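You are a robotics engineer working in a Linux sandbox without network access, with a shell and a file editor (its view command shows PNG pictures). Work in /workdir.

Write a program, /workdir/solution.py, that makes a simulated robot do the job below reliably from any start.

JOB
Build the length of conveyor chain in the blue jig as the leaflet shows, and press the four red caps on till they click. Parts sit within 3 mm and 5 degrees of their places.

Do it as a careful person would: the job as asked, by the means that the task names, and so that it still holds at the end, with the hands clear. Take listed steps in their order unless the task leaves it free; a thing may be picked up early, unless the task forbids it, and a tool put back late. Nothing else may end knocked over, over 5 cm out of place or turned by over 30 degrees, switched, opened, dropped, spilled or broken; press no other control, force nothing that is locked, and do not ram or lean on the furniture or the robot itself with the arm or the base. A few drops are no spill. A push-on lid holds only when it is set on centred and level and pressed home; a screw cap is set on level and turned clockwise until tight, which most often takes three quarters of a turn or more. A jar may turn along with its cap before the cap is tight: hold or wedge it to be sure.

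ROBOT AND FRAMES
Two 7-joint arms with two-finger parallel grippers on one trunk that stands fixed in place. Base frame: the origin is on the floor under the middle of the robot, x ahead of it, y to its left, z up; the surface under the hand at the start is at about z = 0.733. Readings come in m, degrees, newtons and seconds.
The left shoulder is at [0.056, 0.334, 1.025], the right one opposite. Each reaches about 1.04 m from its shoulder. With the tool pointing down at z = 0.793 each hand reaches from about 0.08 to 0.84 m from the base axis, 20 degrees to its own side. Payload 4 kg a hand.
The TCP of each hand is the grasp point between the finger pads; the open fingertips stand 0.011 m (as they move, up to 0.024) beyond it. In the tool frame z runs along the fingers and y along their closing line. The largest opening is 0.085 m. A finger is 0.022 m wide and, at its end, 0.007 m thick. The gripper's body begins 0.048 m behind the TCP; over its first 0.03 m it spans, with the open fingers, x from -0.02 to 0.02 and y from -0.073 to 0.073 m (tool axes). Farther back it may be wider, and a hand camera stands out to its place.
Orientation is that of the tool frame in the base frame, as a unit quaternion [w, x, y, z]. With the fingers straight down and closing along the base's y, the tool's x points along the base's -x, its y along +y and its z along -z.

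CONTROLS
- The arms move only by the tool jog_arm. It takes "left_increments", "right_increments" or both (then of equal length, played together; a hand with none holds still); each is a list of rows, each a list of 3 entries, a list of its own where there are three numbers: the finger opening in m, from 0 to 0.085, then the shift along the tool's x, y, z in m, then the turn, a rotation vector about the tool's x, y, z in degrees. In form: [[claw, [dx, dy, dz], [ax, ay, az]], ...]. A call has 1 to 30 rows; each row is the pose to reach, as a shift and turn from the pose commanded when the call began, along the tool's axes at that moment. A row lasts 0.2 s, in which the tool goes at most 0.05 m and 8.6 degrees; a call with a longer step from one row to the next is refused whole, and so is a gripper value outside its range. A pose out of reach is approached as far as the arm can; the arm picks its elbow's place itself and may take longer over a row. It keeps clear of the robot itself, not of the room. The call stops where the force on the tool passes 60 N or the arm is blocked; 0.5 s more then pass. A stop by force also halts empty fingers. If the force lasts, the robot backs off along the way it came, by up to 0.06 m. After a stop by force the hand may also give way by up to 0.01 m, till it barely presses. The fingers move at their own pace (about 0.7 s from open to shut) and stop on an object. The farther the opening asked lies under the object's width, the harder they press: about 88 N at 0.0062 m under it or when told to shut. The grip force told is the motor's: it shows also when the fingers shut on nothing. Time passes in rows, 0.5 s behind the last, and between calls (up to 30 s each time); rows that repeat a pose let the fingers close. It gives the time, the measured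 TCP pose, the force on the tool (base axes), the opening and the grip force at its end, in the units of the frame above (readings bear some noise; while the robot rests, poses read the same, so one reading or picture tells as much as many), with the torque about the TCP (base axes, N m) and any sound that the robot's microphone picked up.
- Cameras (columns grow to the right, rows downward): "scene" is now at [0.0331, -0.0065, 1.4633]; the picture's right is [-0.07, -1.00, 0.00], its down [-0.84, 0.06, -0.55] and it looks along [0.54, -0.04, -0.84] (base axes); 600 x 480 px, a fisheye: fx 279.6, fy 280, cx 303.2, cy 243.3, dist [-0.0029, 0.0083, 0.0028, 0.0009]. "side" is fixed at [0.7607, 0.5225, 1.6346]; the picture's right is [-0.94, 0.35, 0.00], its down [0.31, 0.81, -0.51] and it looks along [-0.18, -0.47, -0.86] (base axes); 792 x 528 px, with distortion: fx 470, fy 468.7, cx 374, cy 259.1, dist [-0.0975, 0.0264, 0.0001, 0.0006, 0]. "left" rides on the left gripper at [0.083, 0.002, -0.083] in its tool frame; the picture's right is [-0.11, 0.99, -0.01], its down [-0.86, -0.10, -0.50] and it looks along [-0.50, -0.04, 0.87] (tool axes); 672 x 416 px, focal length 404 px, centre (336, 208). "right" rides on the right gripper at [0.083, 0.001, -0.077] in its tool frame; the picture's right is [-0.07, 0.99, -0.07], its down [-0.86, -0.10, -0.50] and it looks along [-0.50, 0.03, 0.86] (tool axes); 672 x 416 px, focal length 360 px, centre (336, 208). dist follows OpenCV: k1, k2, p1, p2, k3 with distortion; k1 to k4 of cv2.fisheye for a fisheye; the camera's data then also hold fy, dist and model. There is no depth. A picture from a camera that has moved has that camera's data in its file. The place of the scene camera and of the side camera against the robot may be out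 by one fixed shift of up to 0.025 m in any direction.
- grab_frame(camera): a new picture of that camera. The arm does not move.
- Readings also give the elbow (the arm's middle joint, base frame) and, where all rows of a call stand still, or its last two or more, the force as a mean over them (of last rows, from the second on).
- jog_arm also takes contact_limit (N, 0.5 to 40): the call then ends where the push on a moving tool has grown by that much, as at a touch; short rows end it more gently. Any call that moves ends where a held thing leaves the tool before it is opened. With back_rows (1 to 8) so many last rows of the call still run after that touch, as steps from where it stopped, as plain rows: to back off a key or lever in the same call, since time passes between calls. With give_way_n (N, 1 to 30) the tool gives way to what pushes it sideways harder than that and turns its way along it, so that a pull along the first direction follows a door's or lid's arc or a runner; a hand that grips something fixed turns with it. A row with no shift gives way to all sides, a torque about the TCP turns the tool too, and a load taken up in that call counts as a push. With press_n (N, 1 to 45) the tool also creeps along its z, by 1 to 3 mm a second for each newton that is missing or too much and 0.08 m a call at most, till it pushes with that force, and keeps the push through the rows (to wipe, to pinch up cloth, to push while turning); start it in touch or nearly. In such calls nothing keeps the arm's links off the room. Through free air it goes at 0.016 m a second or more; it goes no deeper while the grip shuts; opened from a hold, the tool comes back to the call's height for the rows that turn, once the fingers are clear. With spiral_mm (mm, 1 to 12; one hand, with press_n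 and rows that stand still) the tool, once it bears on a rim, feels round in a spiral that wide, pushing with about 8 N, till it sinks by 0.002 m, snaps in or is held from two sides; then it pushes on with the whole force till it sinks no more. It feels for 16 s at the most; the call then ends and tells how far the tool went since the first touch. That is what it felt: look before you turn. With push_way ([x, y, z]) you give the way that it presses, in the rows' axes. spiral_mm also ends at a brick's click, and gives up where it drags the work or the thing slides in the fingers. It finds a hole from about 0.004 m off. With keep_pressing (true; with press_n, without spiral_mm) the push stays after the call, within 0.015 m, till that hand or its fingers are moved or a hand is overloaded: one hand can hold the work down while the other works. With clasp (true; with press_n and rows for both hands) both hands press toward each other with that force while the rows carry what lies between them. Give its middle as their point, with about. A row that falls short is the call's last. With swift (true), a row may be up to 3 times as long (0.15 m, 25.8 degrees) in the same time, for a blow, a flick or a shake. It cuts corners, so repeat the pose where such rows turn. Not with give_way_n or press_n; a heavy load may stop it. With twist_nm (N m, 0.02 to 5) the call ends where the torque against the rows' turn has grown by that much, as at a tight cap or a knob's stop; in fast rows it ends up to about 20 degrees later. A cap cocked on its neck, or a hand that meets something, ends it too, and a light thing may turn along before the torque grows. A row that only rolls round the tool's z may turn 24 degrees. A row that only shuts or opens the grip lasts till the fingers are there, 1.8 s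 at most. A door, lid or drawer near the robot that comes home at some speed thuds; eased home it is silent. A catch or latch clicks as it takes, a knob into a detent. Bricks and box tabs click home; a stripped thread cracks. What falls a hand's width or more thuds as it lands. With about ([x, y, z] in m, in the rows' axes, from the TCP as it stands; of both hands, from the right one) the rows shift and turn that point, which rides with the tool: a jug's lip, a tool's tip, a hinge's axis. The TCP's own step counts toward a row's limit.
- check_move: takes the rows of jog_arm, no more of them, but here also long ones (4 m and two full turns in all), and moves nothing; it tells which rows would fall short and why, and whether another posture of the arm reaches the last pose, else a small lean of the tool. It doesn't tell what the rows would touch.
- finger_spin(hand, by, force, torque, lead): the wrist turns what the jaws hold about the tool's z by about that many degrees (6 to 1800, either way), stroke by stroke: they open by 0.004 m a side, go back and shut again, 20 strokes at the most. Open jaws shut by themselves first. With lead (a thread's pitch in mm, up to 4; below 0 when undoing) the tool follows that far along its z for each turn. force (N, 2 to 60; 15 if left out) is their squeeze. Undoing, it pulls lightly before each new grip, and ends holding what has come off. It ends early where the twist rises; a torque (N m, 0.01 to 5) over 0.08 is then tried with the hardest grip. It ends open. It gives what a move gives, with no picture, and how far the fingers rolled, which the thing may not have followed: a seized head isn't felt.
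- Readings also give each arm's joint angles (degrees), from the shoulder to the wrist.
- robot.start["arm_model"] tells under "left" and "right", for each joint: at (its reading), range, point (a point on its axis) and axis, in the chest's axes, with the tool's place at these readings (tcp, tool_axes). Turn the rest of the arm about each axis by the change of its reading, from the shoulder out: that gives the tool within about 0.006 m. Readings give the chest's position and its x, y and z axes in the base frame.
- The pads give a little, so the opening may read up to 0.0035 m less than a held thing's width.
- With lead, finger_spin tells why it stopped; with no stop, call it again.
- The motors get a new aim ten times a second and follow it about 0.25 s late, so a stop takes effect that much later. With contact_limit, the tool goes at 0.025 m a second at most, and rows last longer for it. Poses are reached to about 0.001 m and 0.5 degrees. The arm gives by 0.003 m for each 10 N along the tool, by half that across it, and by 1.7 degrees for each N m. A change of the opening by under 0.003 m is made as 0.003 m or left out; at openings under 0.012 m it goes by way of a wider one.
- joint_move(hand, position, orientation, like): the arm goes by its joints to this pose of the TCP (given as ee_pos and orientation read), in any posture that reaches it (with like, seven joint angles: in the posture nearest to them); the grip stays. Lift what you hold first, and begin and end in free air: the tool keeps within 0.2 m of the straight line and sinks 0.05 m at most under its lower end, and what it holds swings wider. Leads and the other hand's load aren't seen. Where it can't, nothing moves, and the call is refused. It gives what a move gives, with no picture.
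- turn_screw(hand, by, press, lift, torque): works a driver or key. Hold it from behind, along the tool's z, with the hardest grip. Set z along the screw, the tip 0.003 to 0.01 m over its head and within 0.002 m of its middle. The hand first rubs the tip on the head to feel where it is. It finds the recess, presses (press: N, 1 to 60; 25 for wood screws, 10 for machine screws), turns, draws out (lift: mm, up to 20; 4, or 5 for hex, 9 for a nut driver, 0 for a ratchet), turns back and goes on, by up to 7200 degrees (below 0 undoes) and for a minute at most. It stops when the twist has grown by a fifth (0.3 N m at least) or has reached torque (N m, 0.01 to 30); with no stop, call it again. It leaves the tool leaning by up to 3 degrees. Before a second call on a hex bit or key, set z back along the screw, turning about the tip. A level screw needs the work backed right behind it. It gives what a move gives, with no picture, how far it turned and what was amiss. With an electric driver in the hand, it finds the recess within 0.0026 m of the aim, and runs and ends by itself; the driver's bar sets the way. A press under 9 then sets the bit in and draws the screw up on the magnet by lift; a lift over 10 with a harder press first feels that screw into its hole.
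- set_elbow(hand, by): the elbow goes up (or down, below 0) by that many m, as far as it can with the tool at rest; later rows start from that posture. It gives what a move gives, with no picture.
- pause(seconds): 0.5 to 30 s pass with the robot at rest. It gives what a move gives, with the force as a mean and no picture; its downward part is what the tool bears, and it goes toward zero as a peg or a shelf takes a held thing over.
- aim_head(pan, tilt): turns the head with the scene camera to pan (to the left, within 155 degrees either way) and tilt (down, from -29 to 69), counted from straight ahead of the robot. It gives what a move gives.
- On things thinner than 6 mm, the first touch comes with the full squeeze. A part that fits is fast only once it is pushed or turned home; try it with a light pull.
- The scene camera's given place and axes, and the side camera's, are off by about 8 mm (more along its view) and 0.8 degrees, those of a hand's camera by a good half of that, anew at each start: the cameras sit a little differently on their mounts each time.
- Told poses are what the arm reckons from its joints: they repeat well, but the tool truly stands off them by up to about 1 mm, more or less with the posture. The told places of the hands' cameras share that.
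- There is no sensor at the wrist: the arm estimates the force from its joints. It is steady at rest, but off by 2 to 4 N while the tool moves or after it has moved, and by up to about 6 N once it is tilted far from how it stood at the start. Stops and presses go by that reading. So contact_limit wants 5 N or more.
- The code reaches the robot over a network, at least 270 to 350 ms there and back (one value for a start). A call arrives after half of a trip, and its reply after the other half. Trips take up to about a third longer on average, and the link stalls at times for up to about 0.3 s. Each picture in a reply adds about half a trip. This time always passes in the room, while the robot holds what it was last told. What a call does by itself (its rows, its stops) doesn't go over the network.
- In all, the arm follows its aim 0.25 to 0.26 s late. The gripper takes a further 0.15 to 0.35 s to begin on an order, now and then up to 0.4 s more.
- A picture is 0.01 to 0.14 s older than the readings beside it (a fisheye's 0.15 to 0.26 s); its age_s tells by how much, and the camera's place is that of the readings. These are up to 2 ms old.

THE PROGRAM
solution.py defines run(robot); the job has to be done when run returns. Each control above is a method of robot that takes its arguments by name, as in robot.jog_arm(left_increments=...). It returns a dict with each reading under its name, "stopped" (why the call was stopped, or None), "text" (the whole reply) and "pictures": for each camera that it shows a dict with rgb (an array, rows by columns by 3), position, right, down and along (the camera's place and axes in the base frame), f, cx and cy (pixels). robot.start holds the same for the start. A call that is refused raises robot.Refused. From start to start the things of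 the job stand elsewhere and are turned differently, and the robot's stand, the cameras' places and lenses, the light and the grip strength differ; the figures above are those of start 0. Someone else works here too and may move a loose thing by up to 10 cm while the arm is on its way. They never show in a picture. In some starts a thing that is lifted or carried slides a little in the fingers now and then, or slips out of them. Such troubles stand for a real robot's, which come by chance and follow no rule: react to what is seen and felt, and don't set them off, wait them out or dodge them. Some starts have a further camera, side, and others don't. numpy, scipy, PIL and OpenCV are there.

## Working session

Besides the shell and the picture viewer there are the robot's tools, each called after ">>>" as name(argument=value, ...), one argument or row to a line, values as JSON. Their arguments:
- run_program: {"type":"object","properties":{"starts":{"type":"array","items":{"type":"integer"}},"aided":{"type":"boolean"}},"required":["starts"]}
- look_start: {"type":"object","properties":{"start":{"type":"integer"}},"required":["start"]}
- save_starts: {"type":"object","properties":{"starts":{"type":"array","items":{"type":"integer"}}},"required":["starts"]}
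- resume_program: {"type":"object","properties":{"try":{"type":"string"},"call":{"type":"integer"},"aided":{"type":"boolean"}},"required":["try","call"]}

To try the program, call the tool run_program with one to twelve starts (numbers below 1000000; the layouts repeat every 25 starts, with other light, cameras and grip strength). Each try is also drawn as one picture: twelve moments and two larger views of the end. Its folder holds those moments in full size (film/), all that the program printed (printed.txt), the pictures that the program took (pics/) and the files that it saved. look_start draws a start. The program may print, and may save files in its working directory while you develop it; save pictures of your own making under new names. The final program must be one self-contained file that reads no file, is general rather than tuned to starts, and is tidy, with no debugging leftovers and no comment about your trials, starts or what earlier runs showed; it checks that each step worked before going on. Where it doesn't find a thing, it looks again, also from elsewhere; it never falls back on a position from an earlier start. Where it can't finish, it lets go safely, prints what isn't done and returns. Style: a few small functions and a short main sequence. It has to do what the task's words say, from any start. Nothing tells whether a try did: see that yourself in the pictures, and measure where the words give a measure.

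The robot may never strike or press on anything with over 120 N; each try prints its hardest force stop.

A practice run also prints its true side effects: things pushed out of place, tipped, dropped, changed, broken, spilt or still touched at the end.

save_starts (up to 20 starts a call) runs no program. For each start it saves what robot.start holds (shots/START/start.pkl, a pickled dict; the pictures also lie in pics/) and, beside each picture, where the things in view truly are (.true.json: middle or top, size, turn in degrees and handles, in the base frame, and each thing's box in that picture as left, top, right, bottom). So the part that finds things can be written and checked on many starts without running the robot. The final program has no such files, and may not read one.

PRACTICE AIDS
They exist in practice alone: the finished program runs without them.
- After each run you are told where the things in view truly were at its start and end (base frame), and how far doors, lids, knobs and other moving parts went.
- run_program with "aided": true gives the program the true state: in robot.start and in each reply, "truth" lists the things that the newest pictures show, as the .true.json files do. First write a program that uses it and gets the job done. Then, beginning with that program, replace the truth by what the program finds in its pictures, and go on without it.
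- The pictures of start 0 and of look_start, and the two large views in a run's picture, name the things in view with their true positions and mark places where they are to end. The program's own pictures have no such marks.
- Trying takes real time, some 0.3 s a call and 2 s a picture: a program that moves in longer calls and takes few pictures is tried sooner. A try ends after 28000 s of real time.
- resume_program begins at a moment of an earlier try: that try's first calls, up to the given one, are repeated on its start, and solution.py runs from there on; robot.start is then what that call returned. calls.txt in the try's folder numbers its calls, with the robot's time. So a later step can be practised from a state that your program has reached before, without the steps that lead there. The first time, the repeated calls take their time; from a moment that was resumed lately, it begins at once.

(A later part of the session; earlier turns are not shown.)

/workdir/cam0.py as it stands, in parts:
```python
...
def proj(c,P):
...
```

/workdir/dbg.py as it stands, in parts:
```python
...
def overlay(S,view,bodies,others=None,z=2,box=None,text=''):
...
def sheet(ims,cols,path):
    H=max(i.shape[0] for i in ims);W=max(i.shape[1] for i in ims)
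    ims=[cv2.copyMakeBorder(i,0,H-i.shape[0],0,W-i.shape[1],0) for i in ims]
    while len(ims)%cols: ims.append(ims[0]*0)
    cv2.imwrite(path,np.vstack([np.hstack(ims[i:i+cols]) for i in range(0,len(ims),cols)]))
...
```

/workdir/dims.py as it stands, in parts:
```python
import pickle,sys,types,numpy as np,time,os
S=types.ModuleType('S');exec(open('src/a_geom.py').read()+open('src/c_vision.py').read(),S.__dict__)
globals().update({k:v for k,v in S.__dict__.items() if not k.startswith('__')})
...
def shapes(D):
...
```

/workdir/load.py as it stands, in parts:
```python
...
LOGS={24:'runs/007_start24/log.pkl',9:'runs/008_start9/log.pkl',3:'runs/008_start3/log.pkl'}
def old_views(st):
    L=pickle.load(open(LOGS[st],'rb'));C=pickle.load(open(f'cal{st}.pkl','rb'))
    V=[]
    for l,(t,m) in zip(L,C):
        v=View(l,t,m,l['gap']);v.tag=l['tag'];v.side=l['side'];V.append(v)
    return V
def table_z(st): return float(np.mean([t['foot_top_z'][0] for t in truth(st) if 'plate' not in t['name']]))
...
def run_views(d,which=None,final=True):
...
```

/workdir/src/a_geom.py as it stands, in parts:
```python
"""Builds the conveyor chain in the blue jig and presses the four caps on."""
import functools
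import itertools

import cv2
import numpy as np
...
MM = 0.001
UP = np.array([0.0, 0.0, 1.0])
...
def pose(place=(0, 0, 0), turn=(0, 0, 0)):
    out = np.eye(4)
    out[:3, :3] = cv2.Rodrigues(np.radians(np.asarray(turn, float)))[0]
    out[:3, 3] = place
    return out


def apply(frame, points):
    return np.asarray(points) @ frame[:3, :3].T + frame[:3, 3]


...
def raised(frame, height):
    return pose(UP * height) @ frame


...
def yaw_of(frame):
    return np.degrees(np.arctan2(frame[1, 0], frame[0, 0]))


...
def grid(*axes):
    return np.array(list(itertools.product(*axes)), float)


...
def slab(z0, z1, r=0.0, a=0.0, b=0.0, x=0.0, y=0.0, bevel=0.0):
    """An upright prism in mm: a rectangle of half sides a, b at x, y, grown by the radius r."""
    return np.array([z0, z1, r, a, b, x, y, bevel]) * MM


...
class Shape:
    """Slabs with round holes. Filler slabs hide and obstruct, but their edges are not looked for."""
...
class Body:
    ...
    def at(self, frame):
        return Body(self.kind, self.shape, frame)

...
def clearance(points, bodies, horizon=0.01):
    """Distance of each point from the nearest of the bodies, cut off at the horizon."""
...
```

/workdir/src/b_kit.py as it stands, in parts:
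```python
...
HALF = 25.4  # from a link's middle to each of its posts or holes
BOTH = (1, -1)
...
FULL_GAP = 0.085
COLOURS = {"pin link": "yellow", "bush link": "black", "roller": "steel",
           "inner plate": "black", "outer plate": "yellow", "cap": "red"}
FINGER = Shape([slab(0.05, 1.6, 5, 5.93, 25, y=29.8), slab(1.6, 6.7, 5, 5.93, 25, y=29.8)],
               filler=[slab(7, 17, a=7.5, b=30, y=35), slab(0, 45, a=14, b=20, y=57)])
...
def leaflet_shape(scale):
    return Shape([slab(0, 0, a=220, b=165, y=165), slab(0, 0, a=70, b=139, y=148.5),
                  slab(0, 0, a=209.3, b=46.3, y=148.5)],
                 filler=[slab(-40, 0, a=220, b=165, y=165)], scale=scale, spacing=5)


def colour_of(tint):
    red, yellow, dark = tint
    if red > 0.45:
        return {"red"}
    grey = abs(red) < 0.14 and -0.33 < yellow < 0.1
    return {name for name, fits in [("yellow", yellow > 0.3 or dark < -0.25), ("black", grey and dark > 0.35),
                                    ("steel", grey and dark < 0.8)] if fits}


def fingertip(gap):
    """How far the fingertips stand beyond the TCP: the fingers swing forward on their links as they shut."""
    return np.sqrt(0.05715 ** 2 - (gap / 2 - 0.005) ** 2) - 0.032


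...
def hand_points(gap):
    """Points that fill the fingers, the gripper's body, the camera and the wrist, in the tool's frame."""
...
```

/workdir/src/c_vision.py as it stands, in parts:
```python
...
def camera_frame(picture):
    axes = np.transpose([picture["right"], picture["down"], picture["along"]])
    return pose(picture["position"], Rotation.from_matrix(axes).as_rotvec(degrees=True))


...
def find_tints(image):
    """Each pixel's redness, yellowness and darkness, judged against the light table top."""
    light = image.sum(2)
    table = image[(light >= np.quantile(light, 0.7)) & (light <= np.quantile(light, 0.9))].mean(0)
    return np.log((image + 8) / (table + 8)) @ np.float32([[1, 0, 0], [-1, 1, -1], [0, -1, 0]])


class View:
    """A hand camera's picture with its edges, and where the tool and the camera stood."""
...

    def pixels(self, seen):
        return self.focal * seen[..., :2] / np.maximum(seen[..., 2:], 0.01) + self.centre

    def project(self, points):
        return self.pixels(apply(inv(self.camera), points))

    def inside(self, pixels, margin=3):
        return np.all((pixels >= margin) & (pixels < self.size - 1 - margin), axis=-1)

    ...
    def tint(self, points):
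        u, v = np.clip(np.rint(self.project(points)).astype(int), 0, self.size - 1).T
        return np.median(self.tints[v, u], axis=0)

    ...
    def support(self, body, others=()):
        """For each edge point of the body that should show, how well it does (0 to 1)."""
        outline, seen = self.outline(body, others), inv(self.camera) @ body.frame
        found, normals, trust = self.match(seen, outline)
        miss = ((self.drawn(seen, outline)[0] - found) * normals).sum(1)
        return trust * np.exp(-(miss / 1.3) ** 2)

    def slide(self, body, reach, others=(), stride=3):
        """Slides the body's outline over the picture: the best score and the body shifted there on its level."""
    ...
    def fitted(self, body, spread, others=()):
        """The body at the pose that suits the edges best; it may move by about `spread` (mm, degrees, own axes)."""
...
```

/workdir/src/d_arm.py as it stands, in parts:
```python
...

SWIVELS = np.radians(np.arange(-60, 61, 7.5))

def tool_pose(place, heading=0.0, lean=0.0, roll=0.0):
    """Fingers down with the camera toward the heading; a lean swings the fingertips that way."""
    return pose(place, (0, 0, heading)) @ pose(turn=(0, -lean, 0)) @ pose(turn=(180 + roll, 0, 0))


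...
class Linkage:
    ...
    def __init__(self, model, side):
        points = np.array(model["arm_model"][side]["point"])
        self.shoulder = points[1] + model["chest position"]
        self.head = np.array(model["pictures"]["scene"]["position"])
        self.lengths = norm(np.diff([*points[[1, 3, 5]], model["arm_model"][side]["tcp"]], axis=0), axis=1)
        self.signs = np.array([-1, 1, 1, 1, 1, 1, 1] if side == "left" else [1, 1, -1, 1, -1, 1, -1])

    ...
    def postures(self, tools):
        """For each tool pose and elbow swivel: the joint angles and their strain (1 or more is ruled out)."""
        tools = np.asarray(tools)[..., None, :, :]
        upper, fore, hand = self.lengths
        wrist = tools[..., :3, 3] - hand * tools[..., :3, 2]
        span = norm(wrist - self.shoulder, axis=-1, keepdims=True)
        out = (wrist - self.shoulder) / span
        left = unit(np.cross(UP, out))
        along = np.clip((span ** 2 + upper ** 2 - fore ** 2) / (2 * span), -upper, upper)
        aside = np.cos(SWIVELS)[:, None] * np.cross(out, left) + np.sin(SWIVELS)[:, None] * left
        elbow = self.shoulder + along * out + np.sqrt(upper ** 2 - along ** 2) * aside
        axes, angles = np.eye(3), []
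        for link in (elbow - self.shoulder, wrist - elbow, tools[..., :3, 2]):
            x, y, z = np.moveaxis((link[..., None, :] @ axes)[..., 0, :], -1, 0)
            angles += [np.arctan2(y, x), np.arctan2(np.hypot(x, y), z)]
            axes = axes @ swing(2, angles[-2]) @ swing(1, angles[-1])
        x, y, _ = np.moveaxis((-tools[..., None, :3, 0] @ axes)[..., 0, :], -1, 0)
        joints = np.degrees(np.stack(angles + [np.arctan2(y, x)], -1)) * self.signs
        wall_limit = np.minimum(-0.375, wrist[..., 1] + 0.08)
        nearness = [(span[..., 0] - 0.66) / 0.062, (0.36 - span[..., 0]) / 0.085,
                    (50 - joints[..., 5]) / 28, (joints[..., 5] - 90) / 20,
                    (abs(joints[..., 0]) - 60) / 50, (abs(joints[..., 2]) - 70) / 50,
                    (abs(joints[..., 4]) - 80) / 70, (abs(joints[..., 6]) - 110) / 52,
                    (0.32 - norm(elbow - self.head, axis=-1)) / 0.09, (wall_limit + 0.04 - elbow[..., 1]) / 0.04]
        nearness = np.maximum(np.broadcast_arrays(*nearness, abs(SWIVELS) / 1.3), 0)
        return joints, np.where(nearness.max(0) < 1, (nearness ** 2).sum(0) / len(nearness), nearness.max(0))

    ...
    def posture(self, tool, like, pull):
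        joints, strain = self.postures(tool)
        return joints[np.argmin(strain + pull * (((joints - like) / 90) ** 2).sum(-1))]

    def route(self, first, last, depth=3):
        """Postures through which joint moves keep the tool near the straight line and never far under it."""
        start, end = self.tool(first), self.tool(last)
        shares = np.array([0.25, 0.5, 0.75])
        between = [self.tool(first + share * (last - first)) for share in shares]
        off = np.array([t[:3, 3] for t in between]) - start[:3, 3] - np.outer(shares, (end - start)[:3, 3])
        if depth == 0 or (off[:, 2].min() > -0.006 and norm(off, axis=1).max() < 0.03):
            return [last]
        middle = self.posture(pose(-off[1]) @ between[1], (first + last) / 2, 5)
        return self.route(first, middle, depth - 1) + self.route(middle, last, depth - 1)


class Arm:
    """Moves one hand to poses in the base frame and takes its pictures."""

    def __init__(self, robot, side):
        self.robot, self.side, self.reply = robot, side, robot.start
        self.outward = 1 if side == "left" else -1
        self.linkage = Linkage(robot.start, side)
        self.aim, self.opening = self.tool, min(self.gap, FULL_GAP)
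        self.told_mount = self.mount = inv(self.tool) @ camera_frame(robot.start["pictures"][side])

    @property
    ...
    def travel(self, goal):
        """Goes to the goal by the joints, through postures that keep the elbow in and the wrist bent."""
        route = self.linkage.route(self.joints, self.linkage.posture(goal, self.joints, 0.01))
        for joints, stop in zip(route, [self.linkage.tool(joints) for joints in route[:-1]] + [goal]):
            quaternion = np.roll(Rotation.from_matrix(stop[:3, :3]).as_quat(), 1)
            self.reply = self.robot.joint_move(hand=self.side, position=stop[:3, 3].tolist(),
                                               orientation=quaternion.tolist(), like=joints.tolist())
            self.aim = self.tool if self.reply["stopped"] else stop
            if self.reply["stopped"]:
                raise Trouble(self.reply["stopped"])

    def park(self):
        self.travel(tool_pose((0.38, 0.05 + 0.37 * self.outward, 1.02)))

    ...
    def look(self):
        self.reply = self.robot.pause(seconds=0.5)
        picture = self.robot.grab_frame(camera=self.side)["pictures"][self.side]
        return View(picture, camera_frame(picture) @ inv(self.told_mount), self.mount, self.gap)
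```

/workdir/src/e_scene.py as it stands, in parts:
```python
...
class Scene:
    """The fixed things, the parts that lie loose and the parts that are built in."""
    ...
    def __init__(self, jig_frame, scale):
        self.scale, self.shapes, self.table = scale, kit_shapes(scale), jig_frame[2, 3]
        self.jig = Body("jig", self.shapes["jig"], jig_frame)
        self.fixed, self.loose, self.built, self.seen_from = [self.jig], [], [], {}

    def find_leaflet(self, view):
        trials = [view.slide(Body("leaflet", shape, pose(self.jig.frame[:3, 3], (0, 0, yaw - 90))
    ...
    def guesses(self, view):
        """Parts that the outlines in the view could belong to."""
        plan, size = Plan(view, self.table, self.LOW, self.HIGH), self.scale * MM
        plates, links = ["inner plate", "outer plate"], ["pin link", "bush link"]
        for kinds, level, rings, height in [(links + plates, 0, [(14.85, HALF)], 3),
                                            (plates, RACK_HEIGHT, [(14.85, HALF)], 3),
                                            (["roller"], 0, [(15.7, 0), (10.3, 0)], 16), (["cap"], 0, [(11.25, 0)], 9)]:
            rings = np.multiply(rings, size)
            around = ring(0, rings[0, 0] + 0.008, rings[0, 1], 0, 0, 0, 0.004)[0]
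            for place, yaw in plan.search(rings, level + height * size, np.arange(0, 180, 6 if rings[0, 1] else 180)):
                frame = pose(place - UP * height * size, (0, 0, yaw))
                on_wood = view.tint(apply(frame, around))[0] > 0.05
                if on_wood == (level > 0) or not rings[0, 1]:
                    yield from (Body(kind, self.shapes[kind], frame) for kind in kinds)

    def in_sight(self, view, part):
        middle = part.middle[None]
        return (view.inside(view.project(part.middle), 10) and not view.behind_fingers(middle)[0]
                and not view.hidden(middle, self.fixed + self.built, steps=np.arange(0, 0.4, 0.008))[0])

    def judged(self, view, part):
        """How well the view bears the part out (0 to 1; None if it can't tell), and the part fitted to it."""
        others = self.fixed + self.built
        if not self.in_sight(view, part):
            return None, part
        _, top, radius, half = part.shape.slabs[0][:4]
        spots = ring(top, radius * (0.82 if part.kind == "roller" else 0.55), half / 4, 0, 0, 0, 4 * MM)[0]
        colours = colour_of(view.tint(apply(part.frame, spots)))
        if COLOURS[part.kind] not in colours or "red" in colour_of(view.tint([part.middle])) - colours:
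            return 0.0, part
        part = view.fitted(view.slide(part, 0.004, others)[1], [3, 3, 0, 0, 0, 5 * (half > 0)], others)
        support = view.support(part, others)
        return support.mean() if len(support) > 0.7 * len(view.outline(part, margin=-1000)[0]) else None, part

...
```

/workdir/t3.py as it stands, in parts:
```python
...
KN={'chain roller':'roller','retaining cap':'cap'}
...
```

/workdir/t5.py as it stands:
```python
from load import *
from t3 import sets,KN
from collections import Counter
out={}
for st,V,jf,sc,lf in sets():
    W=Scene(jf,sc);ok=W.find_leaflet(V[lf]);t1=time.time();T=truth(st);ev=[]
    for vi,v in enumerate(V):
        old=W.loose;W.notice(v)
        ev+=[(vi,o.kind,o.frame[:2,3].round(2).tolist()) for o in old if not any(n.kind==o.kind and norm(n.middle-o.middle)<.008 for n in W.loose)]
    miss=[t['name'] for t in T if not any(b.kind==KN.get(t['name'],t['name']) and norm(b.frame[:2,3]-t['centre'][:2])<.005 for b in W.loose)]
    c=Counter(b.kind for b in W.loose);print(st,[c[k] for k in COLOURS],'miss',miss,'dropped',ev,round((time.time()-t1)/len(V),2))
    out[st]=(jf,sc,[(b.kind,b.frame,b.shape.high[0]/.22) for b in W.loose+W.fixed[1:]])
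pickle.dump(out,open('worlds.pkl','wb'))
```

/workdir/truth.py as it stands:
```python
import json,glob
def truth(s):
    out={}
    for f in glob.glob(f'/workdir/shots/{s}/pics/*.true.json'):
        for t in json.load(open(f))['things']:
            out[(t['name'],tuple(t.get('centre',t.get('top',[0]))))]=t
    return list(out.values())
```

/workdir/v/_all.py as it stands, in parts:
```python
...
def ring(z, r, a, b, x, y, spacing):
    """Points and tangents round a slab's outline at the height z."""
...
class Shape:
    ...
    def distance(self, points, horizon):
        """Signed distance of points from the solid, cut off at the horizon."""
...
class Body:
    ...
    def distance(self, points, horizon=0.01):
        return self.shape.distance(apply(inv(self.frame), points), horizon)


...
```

```bash
cd /workdir && python3 - <<'EOF'
import re
def sub(path,*pairs):
    s=open(path).read()
    for a,b in zip(pairs[::2],pairs[1::2]):
        assert s.count(a)==1,(path,a,s.count(a));s=s.replace(a,b)
    open(path,'w').write(s)
open('ed.py','w').write('''def sub(path,*pairs):
    s=open(path).read()
    for a,b in zip(pairs[::2],pairs[1::2]):
        assert s.count(a)==1,(path,a,s.count(a));s=s.replace(a,b)
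    open(path,'w').write(s)
def between(path,a,b,new):
    s=open(path).read();i=s.index(a);j=s.index(b,i) if b else len(s)
    open(path,'w').write(s[:i]+new+s[j:])
''')
from ed import *
sub('src/a_geom.py','import functools\n','import copy\nimport functools\n','import itertools\n','import itertools\nfrom collections import namedtuple\n')
between('src/b_kit.py','COLOURS = ','FINGER = ','''PIN_TOP, CHAIN_TOP = 61.5, 66
# The leaflet's steps in order. Seats are counted in HALFs along the jig; carriers hold the posts that a part goes on.
Step = namedtuple("Step", "colour seats height carriers")
STEPS = {"pin link": Step("yellow", (2, -2), 16, ()),
         "bush link": Step("black", (0, 4, -4), 21, ("jig", "pin link")),
         "roller": Step("steel", (5, 3, 1, -1, -3, -5), 26, ("bush link",)),
         "inner plate": Step("black", (4, 0, -4), 42, ("bush link",)),
         "outer plate": Step("yellow", (2, -2), 47, ("pin link",)),
         "cap": Step("red", (3, 1, -1, -3), 52, ("pin link",))}
''')
sub('src/e_scene.py','COLOURS[part.kind]','STEPS[part.kind].colour',
 '(links + plates, 0,','(links + [kind for kind in plates if kind in self.strays], 0,',
 '''[self.jig], [], [], {}
''','''[self.jig], [], [], {}
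        self.strays = set()  # kinds that may lie otherwise than they were laid out
''',
 '''        middle = part.middle[None]
        return (view.inside(view.project(part.middle), 10)''','''        middle = apply(part.frame, [UP * 0.005])
        return (view.inside(view.project(middle[0]), 10)''','len(support) > 0.7 *','len(support) > 0.6 *')
s=open('src/e_scene.py').read()+'''
    def add_rack(self):
        """The rack runs along the row of plates."""
        places = np.array([part.frame[:2, 3] for part in self.loose if part.frame[2, 3] > self.table + 0.01])
        if len(places) > 1:
            x, y = np.linalg.svd(places - places.mean(0))[2][0]
            shape = Shape([slab(0, 8, a=150, b=52)] + [slab(0, 14.5, a=150, b=6, y=k * 31) for k in BOTH])
            self.fixed.append(Body("rack", shape, pose((*places.mean(0), self.table),
                                                       (0, 0, np.degrees(np.arctan2(y, x))))))

    def seat(self, kind, number):
        """Where a part belongs, set on the posts as they were last seen."""
        frame = self.jig.frame @ pose(np.array([number * HALF, 0, STEPS[kind].height]) * MM * self.scale)
        posts = np.array([apply(inv(frame) @ body.frame, (x, y, 0))[:2] for body in [self.jig] + self.built
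                          if body.kind in STEPS[kind].carriers for _, _, r, _, _, x, y, _ in body.shape.slabs if r and x])
        if not len(posts):
            return frame
        ends = [posts[norm(posts - (k * self.shapes[kind].slabs[0][3], 0), axis=1).argmin()] for k in BOTH]
        x, y = ends[0] - ends[1]
        return frame @ pose((*np.mean(ends, 0), 0), (0, 0, np.degrees(np.arctan2(y, x))))

    def register(self, view, held=()):
        """Lines the view up with the jig; returns the change from the scene's frame to the arm's own reckoning."""
        change = view.fitted(self.jig, [1, 1, 1, 0.1, 0.1, 0.2], self.built + list(held)).frame @ inv(self.jig.frame)
        view.tool = inv(change) @ view.tool
        return change
'''
open('src/e_scene.py','w').write(s)
sub('src/c_vision.py','''    def pixels(self, seen):''','''    def moved(self, tool, gap):
        """The same camera on a hand that stands elsewhere, to foresee what it would show."""
        other = copy.copy(self)
        other.tool, other.gap = tool, gap
        return other

    def pixels(self, seen):''')
sub('src/d_arm.py','''        self.signs = np''','''        self.other_park = PARKS["left" if side == "right" else "right"]
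        self.signs = np''',
'''        wall_limit = np.minimum(-0.375, wrist[..., 1] + 0.08)
''','''        wall_limit = np.minimum(-0.375, wrist[..., 1] + 0.08)
        apart = np.hypot(np.maximum(wrist[..., 0] - self.other_park[0] - 0.05, 0), wrist[..., 1] - self.other_park[1])
''',
'''(0.36 - span[..., 0]) / 0.085,''','''(0.36 - span[..., 0]) / 0.085, (0.26 - apart) / 0.07,''',
'SWIVELS = ','PARKS = {"left": (0.36, 0.42, 1.02), "right": (0.36, -0.33, 1.02)}\nSWIVELS = ',
'tool_pose((0.38, 0.05 + 0.37 * self.outward, 1.02))','tool_pose(PARKS[self.side])',
'''        route = self.linkage.route(self.joints, self.linkage.posture(goal, self.joints, 0.01))
''','''        probes = grid((-0.011, 0.011), (-self.gap / 2 - 0.007, self.gap / 2 + 0.007), [fingertip(self.gap)])
        if self.held:
            probes = np.vstack([probes, apply(self.held.frame, self.held.shape.points)])
        floor = min(self.floor, *(apply(tool, probes)[:, 2].min() - 0.003 for tool in (self.tool, goal)))
        route = self.linkage.route(self.joints, self.linkage.posture(goal, self.joints, 0.01), probes, floor)
''',
'''        self.told_mount = ''','''        self.held, self.view, self.floor = None, None, 0.85  # the held part's frame is given in the tool's axes
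        self.told_mount = ''',
'''        return View(picture, camera_frame(picture) @ inv(self.told_mount), self.mount, self.gap)''','''        self.view = View(picture, camera_frame(picture) @ inv(self.told_mount), self.mount, self.gap)
        return self.view''')
between('src/d_arm.py','    def route(','\n\nclass Arm','''    def route(self, first, last, probes, floor, depth=3):
        """Postures through which joint moves keep the tool near the straight line and its probes over the floor."""
        start, end = self.tool(first), self.tool(last)
        shares = np.linspace(0.1, 0.9, 5)
        between = [self.tool(first + share * (last - first)) for share in shares]
        off = np.array([t[:3, 3] for t in between]) - start[:3, 3] - np.outer(shares, (end - start)[:3, 3])
        lowest = min(apply(tool, probes)[:, 2].min() for tool in between)
        if depth == 0 or (lowest > floor and norm(off, axis=1).max() < 0.04):
            return [last]
        tool = pose(-off[2]) @ between[2]
        tool = raised(tool, max(floor + 0.025 - apply(tool, probes)[:, 2].min(), 0))
        middle = self.posture(tool, (first + last) / 2, 5)
        return self.route(first, middle, probes, floor, depth - 1) + self.route(middle, last, probes, floor, depth - 1)
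''')
EOF
cat > src/f_grips.py <<'EOF'
# ---------------------------------------------------------------- choosing grips

CARRY = 0.095  # how high over the table a part is carried
PLAY = 0.009  # how much wider than the part the fingers come down
LEANS = (-20, -10, 0, 10, 20, 30, 40, 50)
Grip = namedtuple("Grip", "frame width cost")  # the tool's pose in the part's frame
Choice = namedtuple("Choice", "cost arm part grip")


def grip_at(x, low, width, heading, lean, roll, cost):
    """A grip at x along the part, with the pads' lowest corners `low` mm over its underside."""
    aside, slant = 6 * np.clip(lean / 25, -1, 1), np.radians(abs(lean))
    height = low + 5 * np.cos(slant) + (11 - abs(aside)) * np.sin(slant)
    frame = tool_pose((x, 0, height * MM), heading, lean, roll) @ pose((aside * MM, 0, 5 * MM - fingertip(width)))
    return Grip(frame, width, cost + ((lean - 25) / 50) ** 2)


@functools.cache
def grips_of(kind, shape):
    """Ways to hold a part, apart from those that its symmetry adds."""
    _, _, radius, half = shape.slabs[0][:4]
    if not half:
        return [grip_at(0, low, 2 * radius, 0, lean, 0, low / 15) for low, lean in grid((2.5, 5), LEANS)]
    if "plate" in kind:
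        return [grip_at(x, low, 2 * radius, 0, lean, roll, (low + 4) / 15 + abs(x) * 20 + abs(roll) ** 0.5 / 3)
                for x, low, lean, roll in grid((0, -0.008, 0.008), (-4, -2, 0), LEANS, (0, -8, 8, -15, 15, -22, 22))]
    _, top, radius = shape.slabs[1][:3]
    lows = top / MM - np.array([17, 11] if top < 0.035 else [27, 18])
    across_both = [grip_at(0, low, 2 * (half + radius), 90, lean, 0, (low - lows[0]) / 40)
                   for low, lean in grid(lows, LEANS)]
    return across_both + [grip_at(half, lows[0], 2 * radius, heading, lean, 0, 1)
                          for heading, lean in grid(range(0, 360, 20), LEANS)]


def symmetries(shape):
    return np.array([pose(turn=(0, 0, turn)) for turn in range(0, 360, 180 if shape.slabs[0][3] else 15)])


def pose_costs(arm, scene, tools, gaps, but=None):
    """What each tool pose costs in strain and in nearness to things; infinite where it can't be taken."""
    gaps = np.broadcast_to(gaps, tools.shape[:-2])
    above = tools.copy()
    above[..., 2, 3] = np.maximum(tools[..., 2, 3], scene.table + CARRY + 0.03)
    strain = np.maximum(arm.linkage.strain(tools), arm.linkage.strain(above))
    costs = np.where(strain < 1, 6 * strain, np.inf)
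    things = [body for body in scene.fixed + scene.built + scene.loose if body is not but]
    for gap in np.unique(gaps[strain < 1]):
        chosen = (gaps == gap) & (strain < 1)
        points = hand_points(gap) @ tools[chosen, :3, :3].swapaxes(1, 2) + tools[chosen, None, :3, 3]
        room = np.minimum(clearance(points, things), clearance(points + UP * 0.004, things)).min(1)
        room = np.where(points[..., 2].min(1) < scene.table + 0.5 * MM, 0, room)
        costs[chosen] += np.where(room > MM, 2 * (1 - room / 0.01) ** 4, np.inf)
    return costs


def grip_costs(arm, scene, part, frame, grips, but=None):
    """The cost of each grip in each of its symmetric copies, with the part at that frame."""
    tools = frame @ symmetries(part.shape) @ np.array([grip.frame for grip in grips])[:, None]
    return pose_costs(arm, scene, tools, np.array([[grip.width + PLAY] for grip in grips]), but)


def choose_grip(arms, scene, part, seats):
    """The best way to pick the part up; one that can't go on to a seat costs a change of grip."""
    grips, choices = grips_of(part.kind, part.shape), []
    for arm in arms:
        costs = grip_costs(arm, scene, part, part.frame, grips, part)
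        usable = np.flatnonzero(np.isfinite(costs.min(1)))
        if len(usable):
            onward = np.min([grip_costs(arm, scene, part, seat, [grips[k] for k in usable]) for seat in seats], (0, 2))
            for k, cost in zip(usable, np.minimum(onward, 5)):
                frame = symmetries(part.shape)[costs[k].argmin()] @ grips[k].frame
                choices.append(Choice(costs[k].min() + grips[k].cost + cost, arm, part, grips[k]._replace(frame=frame)))
    return min(choices, key=lambda choice: choice.cost, default=Choice(np.inf, None, part, None))
EOF
cat > t6.py <<'EOF'
from load import *
from t3 import KN
WO=pickle.load(open('worlds.pkl','rb'))
for st in range(25):
    s0=pickle.load(open(f'shots/{st}/start.pkl','rb'));rb=types.SimpleNamespace(start=s0);arms=[Arm(rb,s) for s in('left','right')];T=truth(st);tz=table_z(st)
    if st in WO: jf,sc,bs=WO[st]
    else:
        import cam0
        c=s0['pictures']['scene'];g=grid(np.arange(.4,.85,.003),np.arange(-.4,.3,.003),[tz+.015]);px=np.rint(cam0.proj(c,g)).astype(int)[...,:2]
        m=np.uint8(find_tints(cv2.GaussianBlur(np.float32(c['rgb']),(0,0),.7)[px[:,1],px[:,0]].reshape(150,-1,3))[...,:2].sum(2)<-.35)
        ct=max(cv2.findContours(m,0,1)[0],key=cv2.contourArea)[:,0,::-1]*.003+(.4,-.4);mid,sd,an=cv2.minAreaRect(np.float32(ct))
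        jf=pose((*mid,tz),(0,0,(an+90*np.argmax(sd))%180));sc=max([t for t in T if 'link' in t['name']][0]['size'])/.0808;bs=[]
    W=Scene(jf,sc)
    W.loose=[Body(KN.get(t['name'],t['name']),W.shapes[KN.get(t['name'],t['name'])],pose((*t['centre'][:2],tz+.015*('plate' in t['name'])),(0,0,t['yaw']))) for t in T if 'cap' not in t['name']]
    for k,f,l in bs:
        if k=='leaflet': W.fixed.append(Body(k,leaflet_shape(l),f))
        elif min(norm(b.frame[:2,3]-f[:2,3]) for b in W.loose)>.015: W.loose.append(Body(k,W.shapes[k],f))
    W.add_rack();o=[];t=time.time()
    for kind,step in STEPS.items():
        todo=list(step.seats)
        while todo and any(p.kind==kind for p in W.loose):
            ch=min((choose_grip(arms,W,p,[W.seat(kind,todo[0])]) for p in W.loose if p.kind==kind),key=lambda c:c.cost)
            if ch.cost>2.4:
                d=''
                if ch.arm: Tl=ch.part.frame@ch.grip.frame;d=f'{ch.arm.side[0]} w{ch.grip.width*1e3:.0f} L{np.degrees(np.arcsin(Tl[2,0])):.0f} R{np.degrees(np.arcsin(Tl[2,1])):.0f}'
                o.append(f'{kind[:5]}{todo[0]} {ch.cost:.1f} {ch.part.frame[:2,3].round(2)} {d}')
            W.loose.remove(ch.part);W.built.append(ch.part.at(W.seat(kind,todo.pop(0))))
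        for n in todo: W.built.append(Body(kind,W.shapes[kind],W.seat(kind,n)))
    print(st,jf[:2,3].round(2),round(yaw_of(jf)),round(time.time()-t),'|'.join(o),flush=True)
EOF
sed -i 's/for k in COLOURS/for k in STEPS/' t5.py; (python3 t5.py | tail -20 | cut -c1-200); grep -n "def " cam0.py; python3 t6.py 2>&1| tail -30 | cut -c1-260
```

```text
0 [2, 3, 6, 3, 2, 4] miss [] dropped [] 0.73
1 [2, 3, 6, 3, 2, 4] miss [] dropped [] 0.5
2 [2, 3, 6, 3, 2, 4] miss [] dropped [] 0.62
4 [2, 3, 6, 3, 2, 4] miss [] dropped [] 0.43
5 [1, 3, 6, 3, 2, 4] miss ['pin link'] dropped [(10, 'pin link', [0.59, 0.29])] 0.62
6 [1, 3, 6, 3, 2, 4] miss ['pin link'] dropped [(9, 'pin link', [0.7, 0.31])] 0.56
7 [2, 3, 6, 3, 2, 4] miss [] dropped [] 0.58
24 [2, 3, 6, 3, 2, 4] miss [] dropped [(25, 'bush link', [0.69, 0.08])] 0.33
3 [2, 2, 5, 3, 2, 3] miss ['bush link', 'chain roller'] dropped [] 0.31
9 [2, 3, 6, 2, 1, 3] miss ['inner plate', 'outer plate'] dropped [] 0.33
2:def proj(c,P):
11:def top(c,z,x0=1.2,x1=.2,y0=.6,y1=-.75,res=.002):
Still running in the background as job /tmp/bash_jobs.1000/1409b0ceae1a (pid 2330).
```

```bash
cd /workdir && cat > t2.py <<'EOF'
from load import *
ims=[]
for st,vi,xy in((5,10,(.592,.29)),(6,9,(.701,.307))):
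    V,c=run_views(f'009_start{st}',[vi]);v=V[0];W=Scene(c['jig'],c['scale']);t=[t for t in truth(st) if norm(np.array(t['centre'][:2])-xy)<.01][0]
    b=Body('pin link',W.shapes['pin link'],pose((*xy,W.table),(0,0,t['yaw'])));print(v.tint(apply(b.frame,ring(.0047,.008,.006,0,0,0,.004)[0])))
    b=v.fitted(b,[3,3,0,0,0,5]);print(v.support(b).mean())
    ims.append(dbg.overlay(S,v,[],z=3,box=(*v.project(b.middle),70)))
dbg.sheet(ims,4,'v/a.png')
EOF
python3 t2.py; sleep 120; cat /tmp/bash_jobs.1000/1409b0ceae1a/stdout | tail -26
```

```text
[-0.02278575 -0.03266783 -0.23653162]
0.8550319632902478
[-0.10613312  0.13406119 -0.18594886]
0.8463576954436189
11:def top(c,z,x0=1.2,x1=.2,y0=.6,y1=-.75,res=.002):
0 [0.57 0.04] 95 32 
1 [ 0.62 -0.08] 89 25 
2 [ 0.61 -0.05] 94 43 
3 [ 0.58 -0.04] 96 30 
4 [0.58 0.01] 93 38 
5 [ 0.61 -0.1 ] 85 31 
6 [ 0.62 -0.04] 83 28 
7 [0.66 0.03] 102 22 outer-2 inf [ 0.84 -0.25] 
8 [ 0.61 -0.15] 85 20 
9 [ 0.6 -0.1] 82 24 
10 [ 0.62 -0.08] 84 16 
11 [ 0.59 -0.  ] 87 17 rolle-5 inf [ 0.62 -0.07] 
12 [ 0.64 -0.08] 81 15 
13 [ 0.57 -0.04] 83 19 
14 [0.57 0.03] 93 25 
15 [ 0.56 -0.05] 88 22 
16 [ 0.61 -0.13] 79 17 
17 [ 0.56 -0.07] 90 24 
18 [0.67 0.06] 102 16 
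19 [0.62 0.07] 96 16 
20 [ 0.65 -0.  ] 89 15 rolle-5 inf [0.7  0.01] 
21 [0.66 0.06] 100 15 rolle-3 inf [0.69 0.12] |rolle-5 inf [ 0.71 -0.05] |inner-4 2.7 [ 0.84 -0.23] r w31 L40 R11
22 [ 0.64 -0.09] 79 19 
23 [ 0.57 -0.09] 80 22 
24 [ 0.61 -0.05] 91 28 
```

View /workdir/v/a.png

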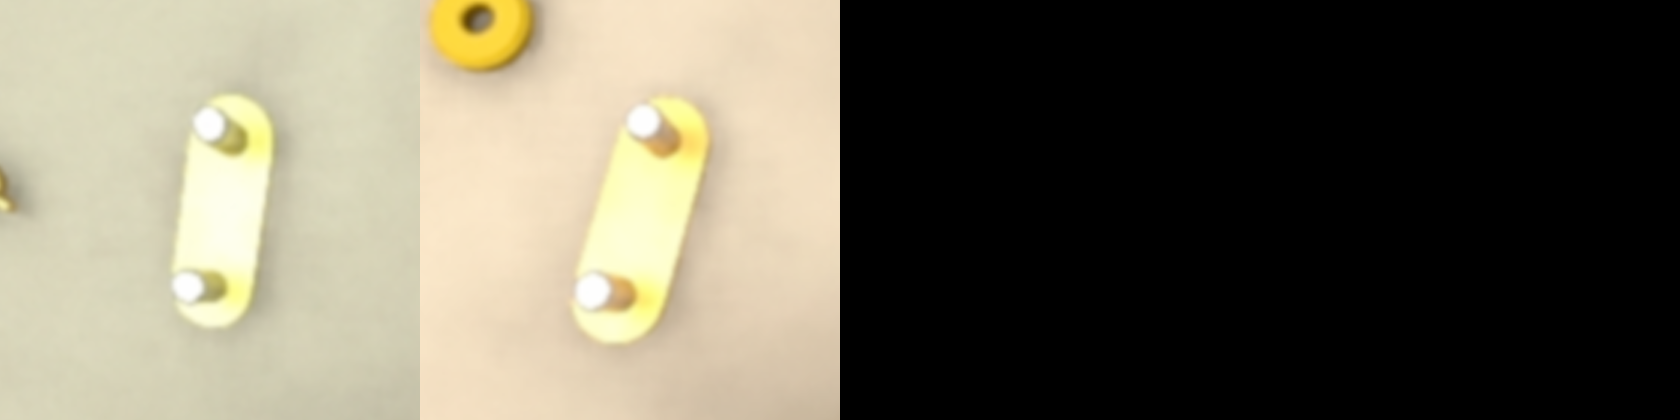

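```bash
cd /workdir && sed -i 's/yellow > 0.3 or dark < -0.25/yellow > 0.25 or dark < 0/' src/b_kit.py && cat > t2.py <<'EOF'
from load import *
WO=pickle.load(open('worlds.pkl','rb'));st=7
s0=pickle.load(open(f'shots/{st}/start.pkl','rb'));rb=types.SimpleNamespace(start=s0);arms=[Arm(rb,s) for s in('left','right')]
jf,sc,bs=WO[st];W=Scene(jf,sc)
for k,f,l in bs:
    if k=='leaflet': W.fixed.append(Body(k,leaflet_shape(l),f))
    else: W.loose.append(Body(k,W.shapes[k],f))
W.add_rack();p=max((b for b in W.loose if b.kind=='outer plate'),key=lambda b:b.frame[0,3]);print(p.frame[:3,3],yaw_of(p.frame))
G=grips_of(p.kind,p.shape);T=(p.frame@symmetries(p.shape)@np.array([g.frame for g in G])[:,None]).reshape(-1,4,4)
for a in arms:
  s=a.linkage.strain(T)
  for i in np.argsort(s)[:200:20]:
    pts=apply(T[i],hand_points(.039));print(a.side,s[i].round(2),a.linkage.strain(raised(T[i],.09)).round(2),T[i][:3,2].round(2),[(b.kind,b.distance(pts).min().round(4).item()) for b in W.fixed[1:]])
EOF
python3 t2.py | tail -22
```

```text
[ 0.83632848 -0.25265709  0.75554224] 92.19566915973408
left 1.3 1.27 [ 0.4 -0.7 -0.6] [('leaflet', 0.01), ('rack', 0.0014)]
left 1.87 1.86 [ 0.29 -0.73 -0.62] [('leaflet', 0.01), ('rack', 0.0033)]
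left 2.16 2.24 [ 0.39 -0.45 -0.8 ] [('leaflet', 0.01), ('rack', -0.0025)]
left 2.47 2.59 [ 0.39 -0.3  -0.87] [('leaflet', 0.01), ('rack', -0.0031)]
left 2.61 2.67 [ 0.16 -0.63 -0.76] [('leaflet', 0.01), ('rack', 0.001)]
left 2.94 3.05 [ 0.16 -0.49 -0.86] [('leaflet', 0.01), ('rack', 0.0027)]
left 3.01 3.01 [ 0.03 -0.77 -0.64] [('leaflet', 0.01), ('rack', 0.0076)]
left 3.15 3.29 [ 0.38 -0.15 -0.91] [('leaflet', 0.01), ('rack', -0.0035)]
left 3.43 3.59 [ 0.27 -0.16 -0.95] [('leaflet', 0.01), ('rack', -0.0026)]
left 3.54 3.67 [ 0.37  0.01 -0.93] [('leaflet', 0.01), ('rack', -0.0036)]
right 0.0 0.01 [ 0.39 -0.3  -0.87] [('leaflet', 0.01), ('rack', -0.0032)]
right 0.0 0.01 [ 0.39 -0.3  -0.87] [('leaflet', 0.01), ('rack', -0.0031)]
right 0.0 0.0 [ 0.36  0.33 -0.87] [('leaflet', 0.01), ('rack', -0.0032)]
right 0.01 0.0 [ 0.37  0.18 -0.91] [('leaflet', 0.01), ('rack', -0.0036)]
right 0.01 0.0 [ 0.37  0.01 -0.93] [('leaflet', 0.01), ('rack', -0.0036)]
right 0.01 0.02 [ 0.39 -0.45 -0.8 ] [('leaflet', 0.01), ('rack', -0.0025)]
right 0.03 0.05 [ 0.25  0.18 -0.95] [('leaflet', 0.01), ('rack', -0.0006)]
right 0.03 0.05 [ 0.26  0.01 -0.97] [('leaflet', 0.01), ('rack', -0.0007)]
right 0.03 0.05 [ 0.25  0.34 -0.91] [('leaflet', 0.01), ('rack', -0.0024)]
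right 0.03 0.02 [ 0.35  0.72 -0.6 ] [('leaflet', 0.01), ('rack', -0.0026)]
```

```bash
cd /workdir && cat > t2.py <<'EOF'
from load import *
from scipy.optimize import minimize
WO=pickle.load(open('worlds.pkl','rb'));ims=[]
for st in(24,7,3):
    jf,sc,bs=WO[st];W=Scene(jf,sc);W.loose=[Body(k,W.shapes[k],f) for k,f,l in bs if 'plate' in k];W.add_rack();r=W.fixed[-1]
    V=old_views(st) if st in LOGS else run_views(f'009_start{st}')[0];V=[v for v in V if v.inside(v.project(r.middle),20)]
    mk=lambda x:Body('rack',Shape([slab(.5,x[0],a=x[1],b=x[2])]+[slab(x[0],14.6,a=x[1]-5,b=x[4],y=k*x[3]) for k in BOTH],spacing=6),r.frame@pose((x[5]*MM,x[6]*MM,0),(0,0,x[7]/2)))
    b=max(((*V[0].slide(mk([6,145*k,50*k,30*k,3,0,0,a]),.01,stride=1),k) for k in np.arange(.9,1.13,.02) for a in range(-6,7)),key=lambda q:q[0]);r=b[1];k=b[2]
    x=np.array([6,145*k,50*k,30*k,3,0,0,0]);f=lambda x:-np.mean(np.concatenate([v.support(mk(x),W.loose) for v in V[:6]]))
    x=minimize(f,x,method='Nelder-Mead',options=dict(initial_simplex=np.vstack([x,x+1.5*np.eye(8)]),maxfev=250)).x
    print(st,sc,len(V),x.round(1),f(x));ims.append(dbg.overlay(S,V[1],[mk(x)],W.loose,z=2,box=(*V[1].project(r.middle),130)))
dbg.sheet(ims,3,'v/a.png')
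EOF
python3 t2.py | tail
```

```text
24 0.99 10 [  6.4 156.1  55.6  31.9   2.6   0.6   0.3  -0.5] -0.4503376968517498
7 1.007715184046551 4 [  5.9 151.   53.4  31.5   2.6  -0.8   0.3   0.9] -0.6595808348684405
3 0.932 4 [  6.  151.2  51.4  30.5   2.6   1.4  -0.2   0.8] -0.7139060515234578
```

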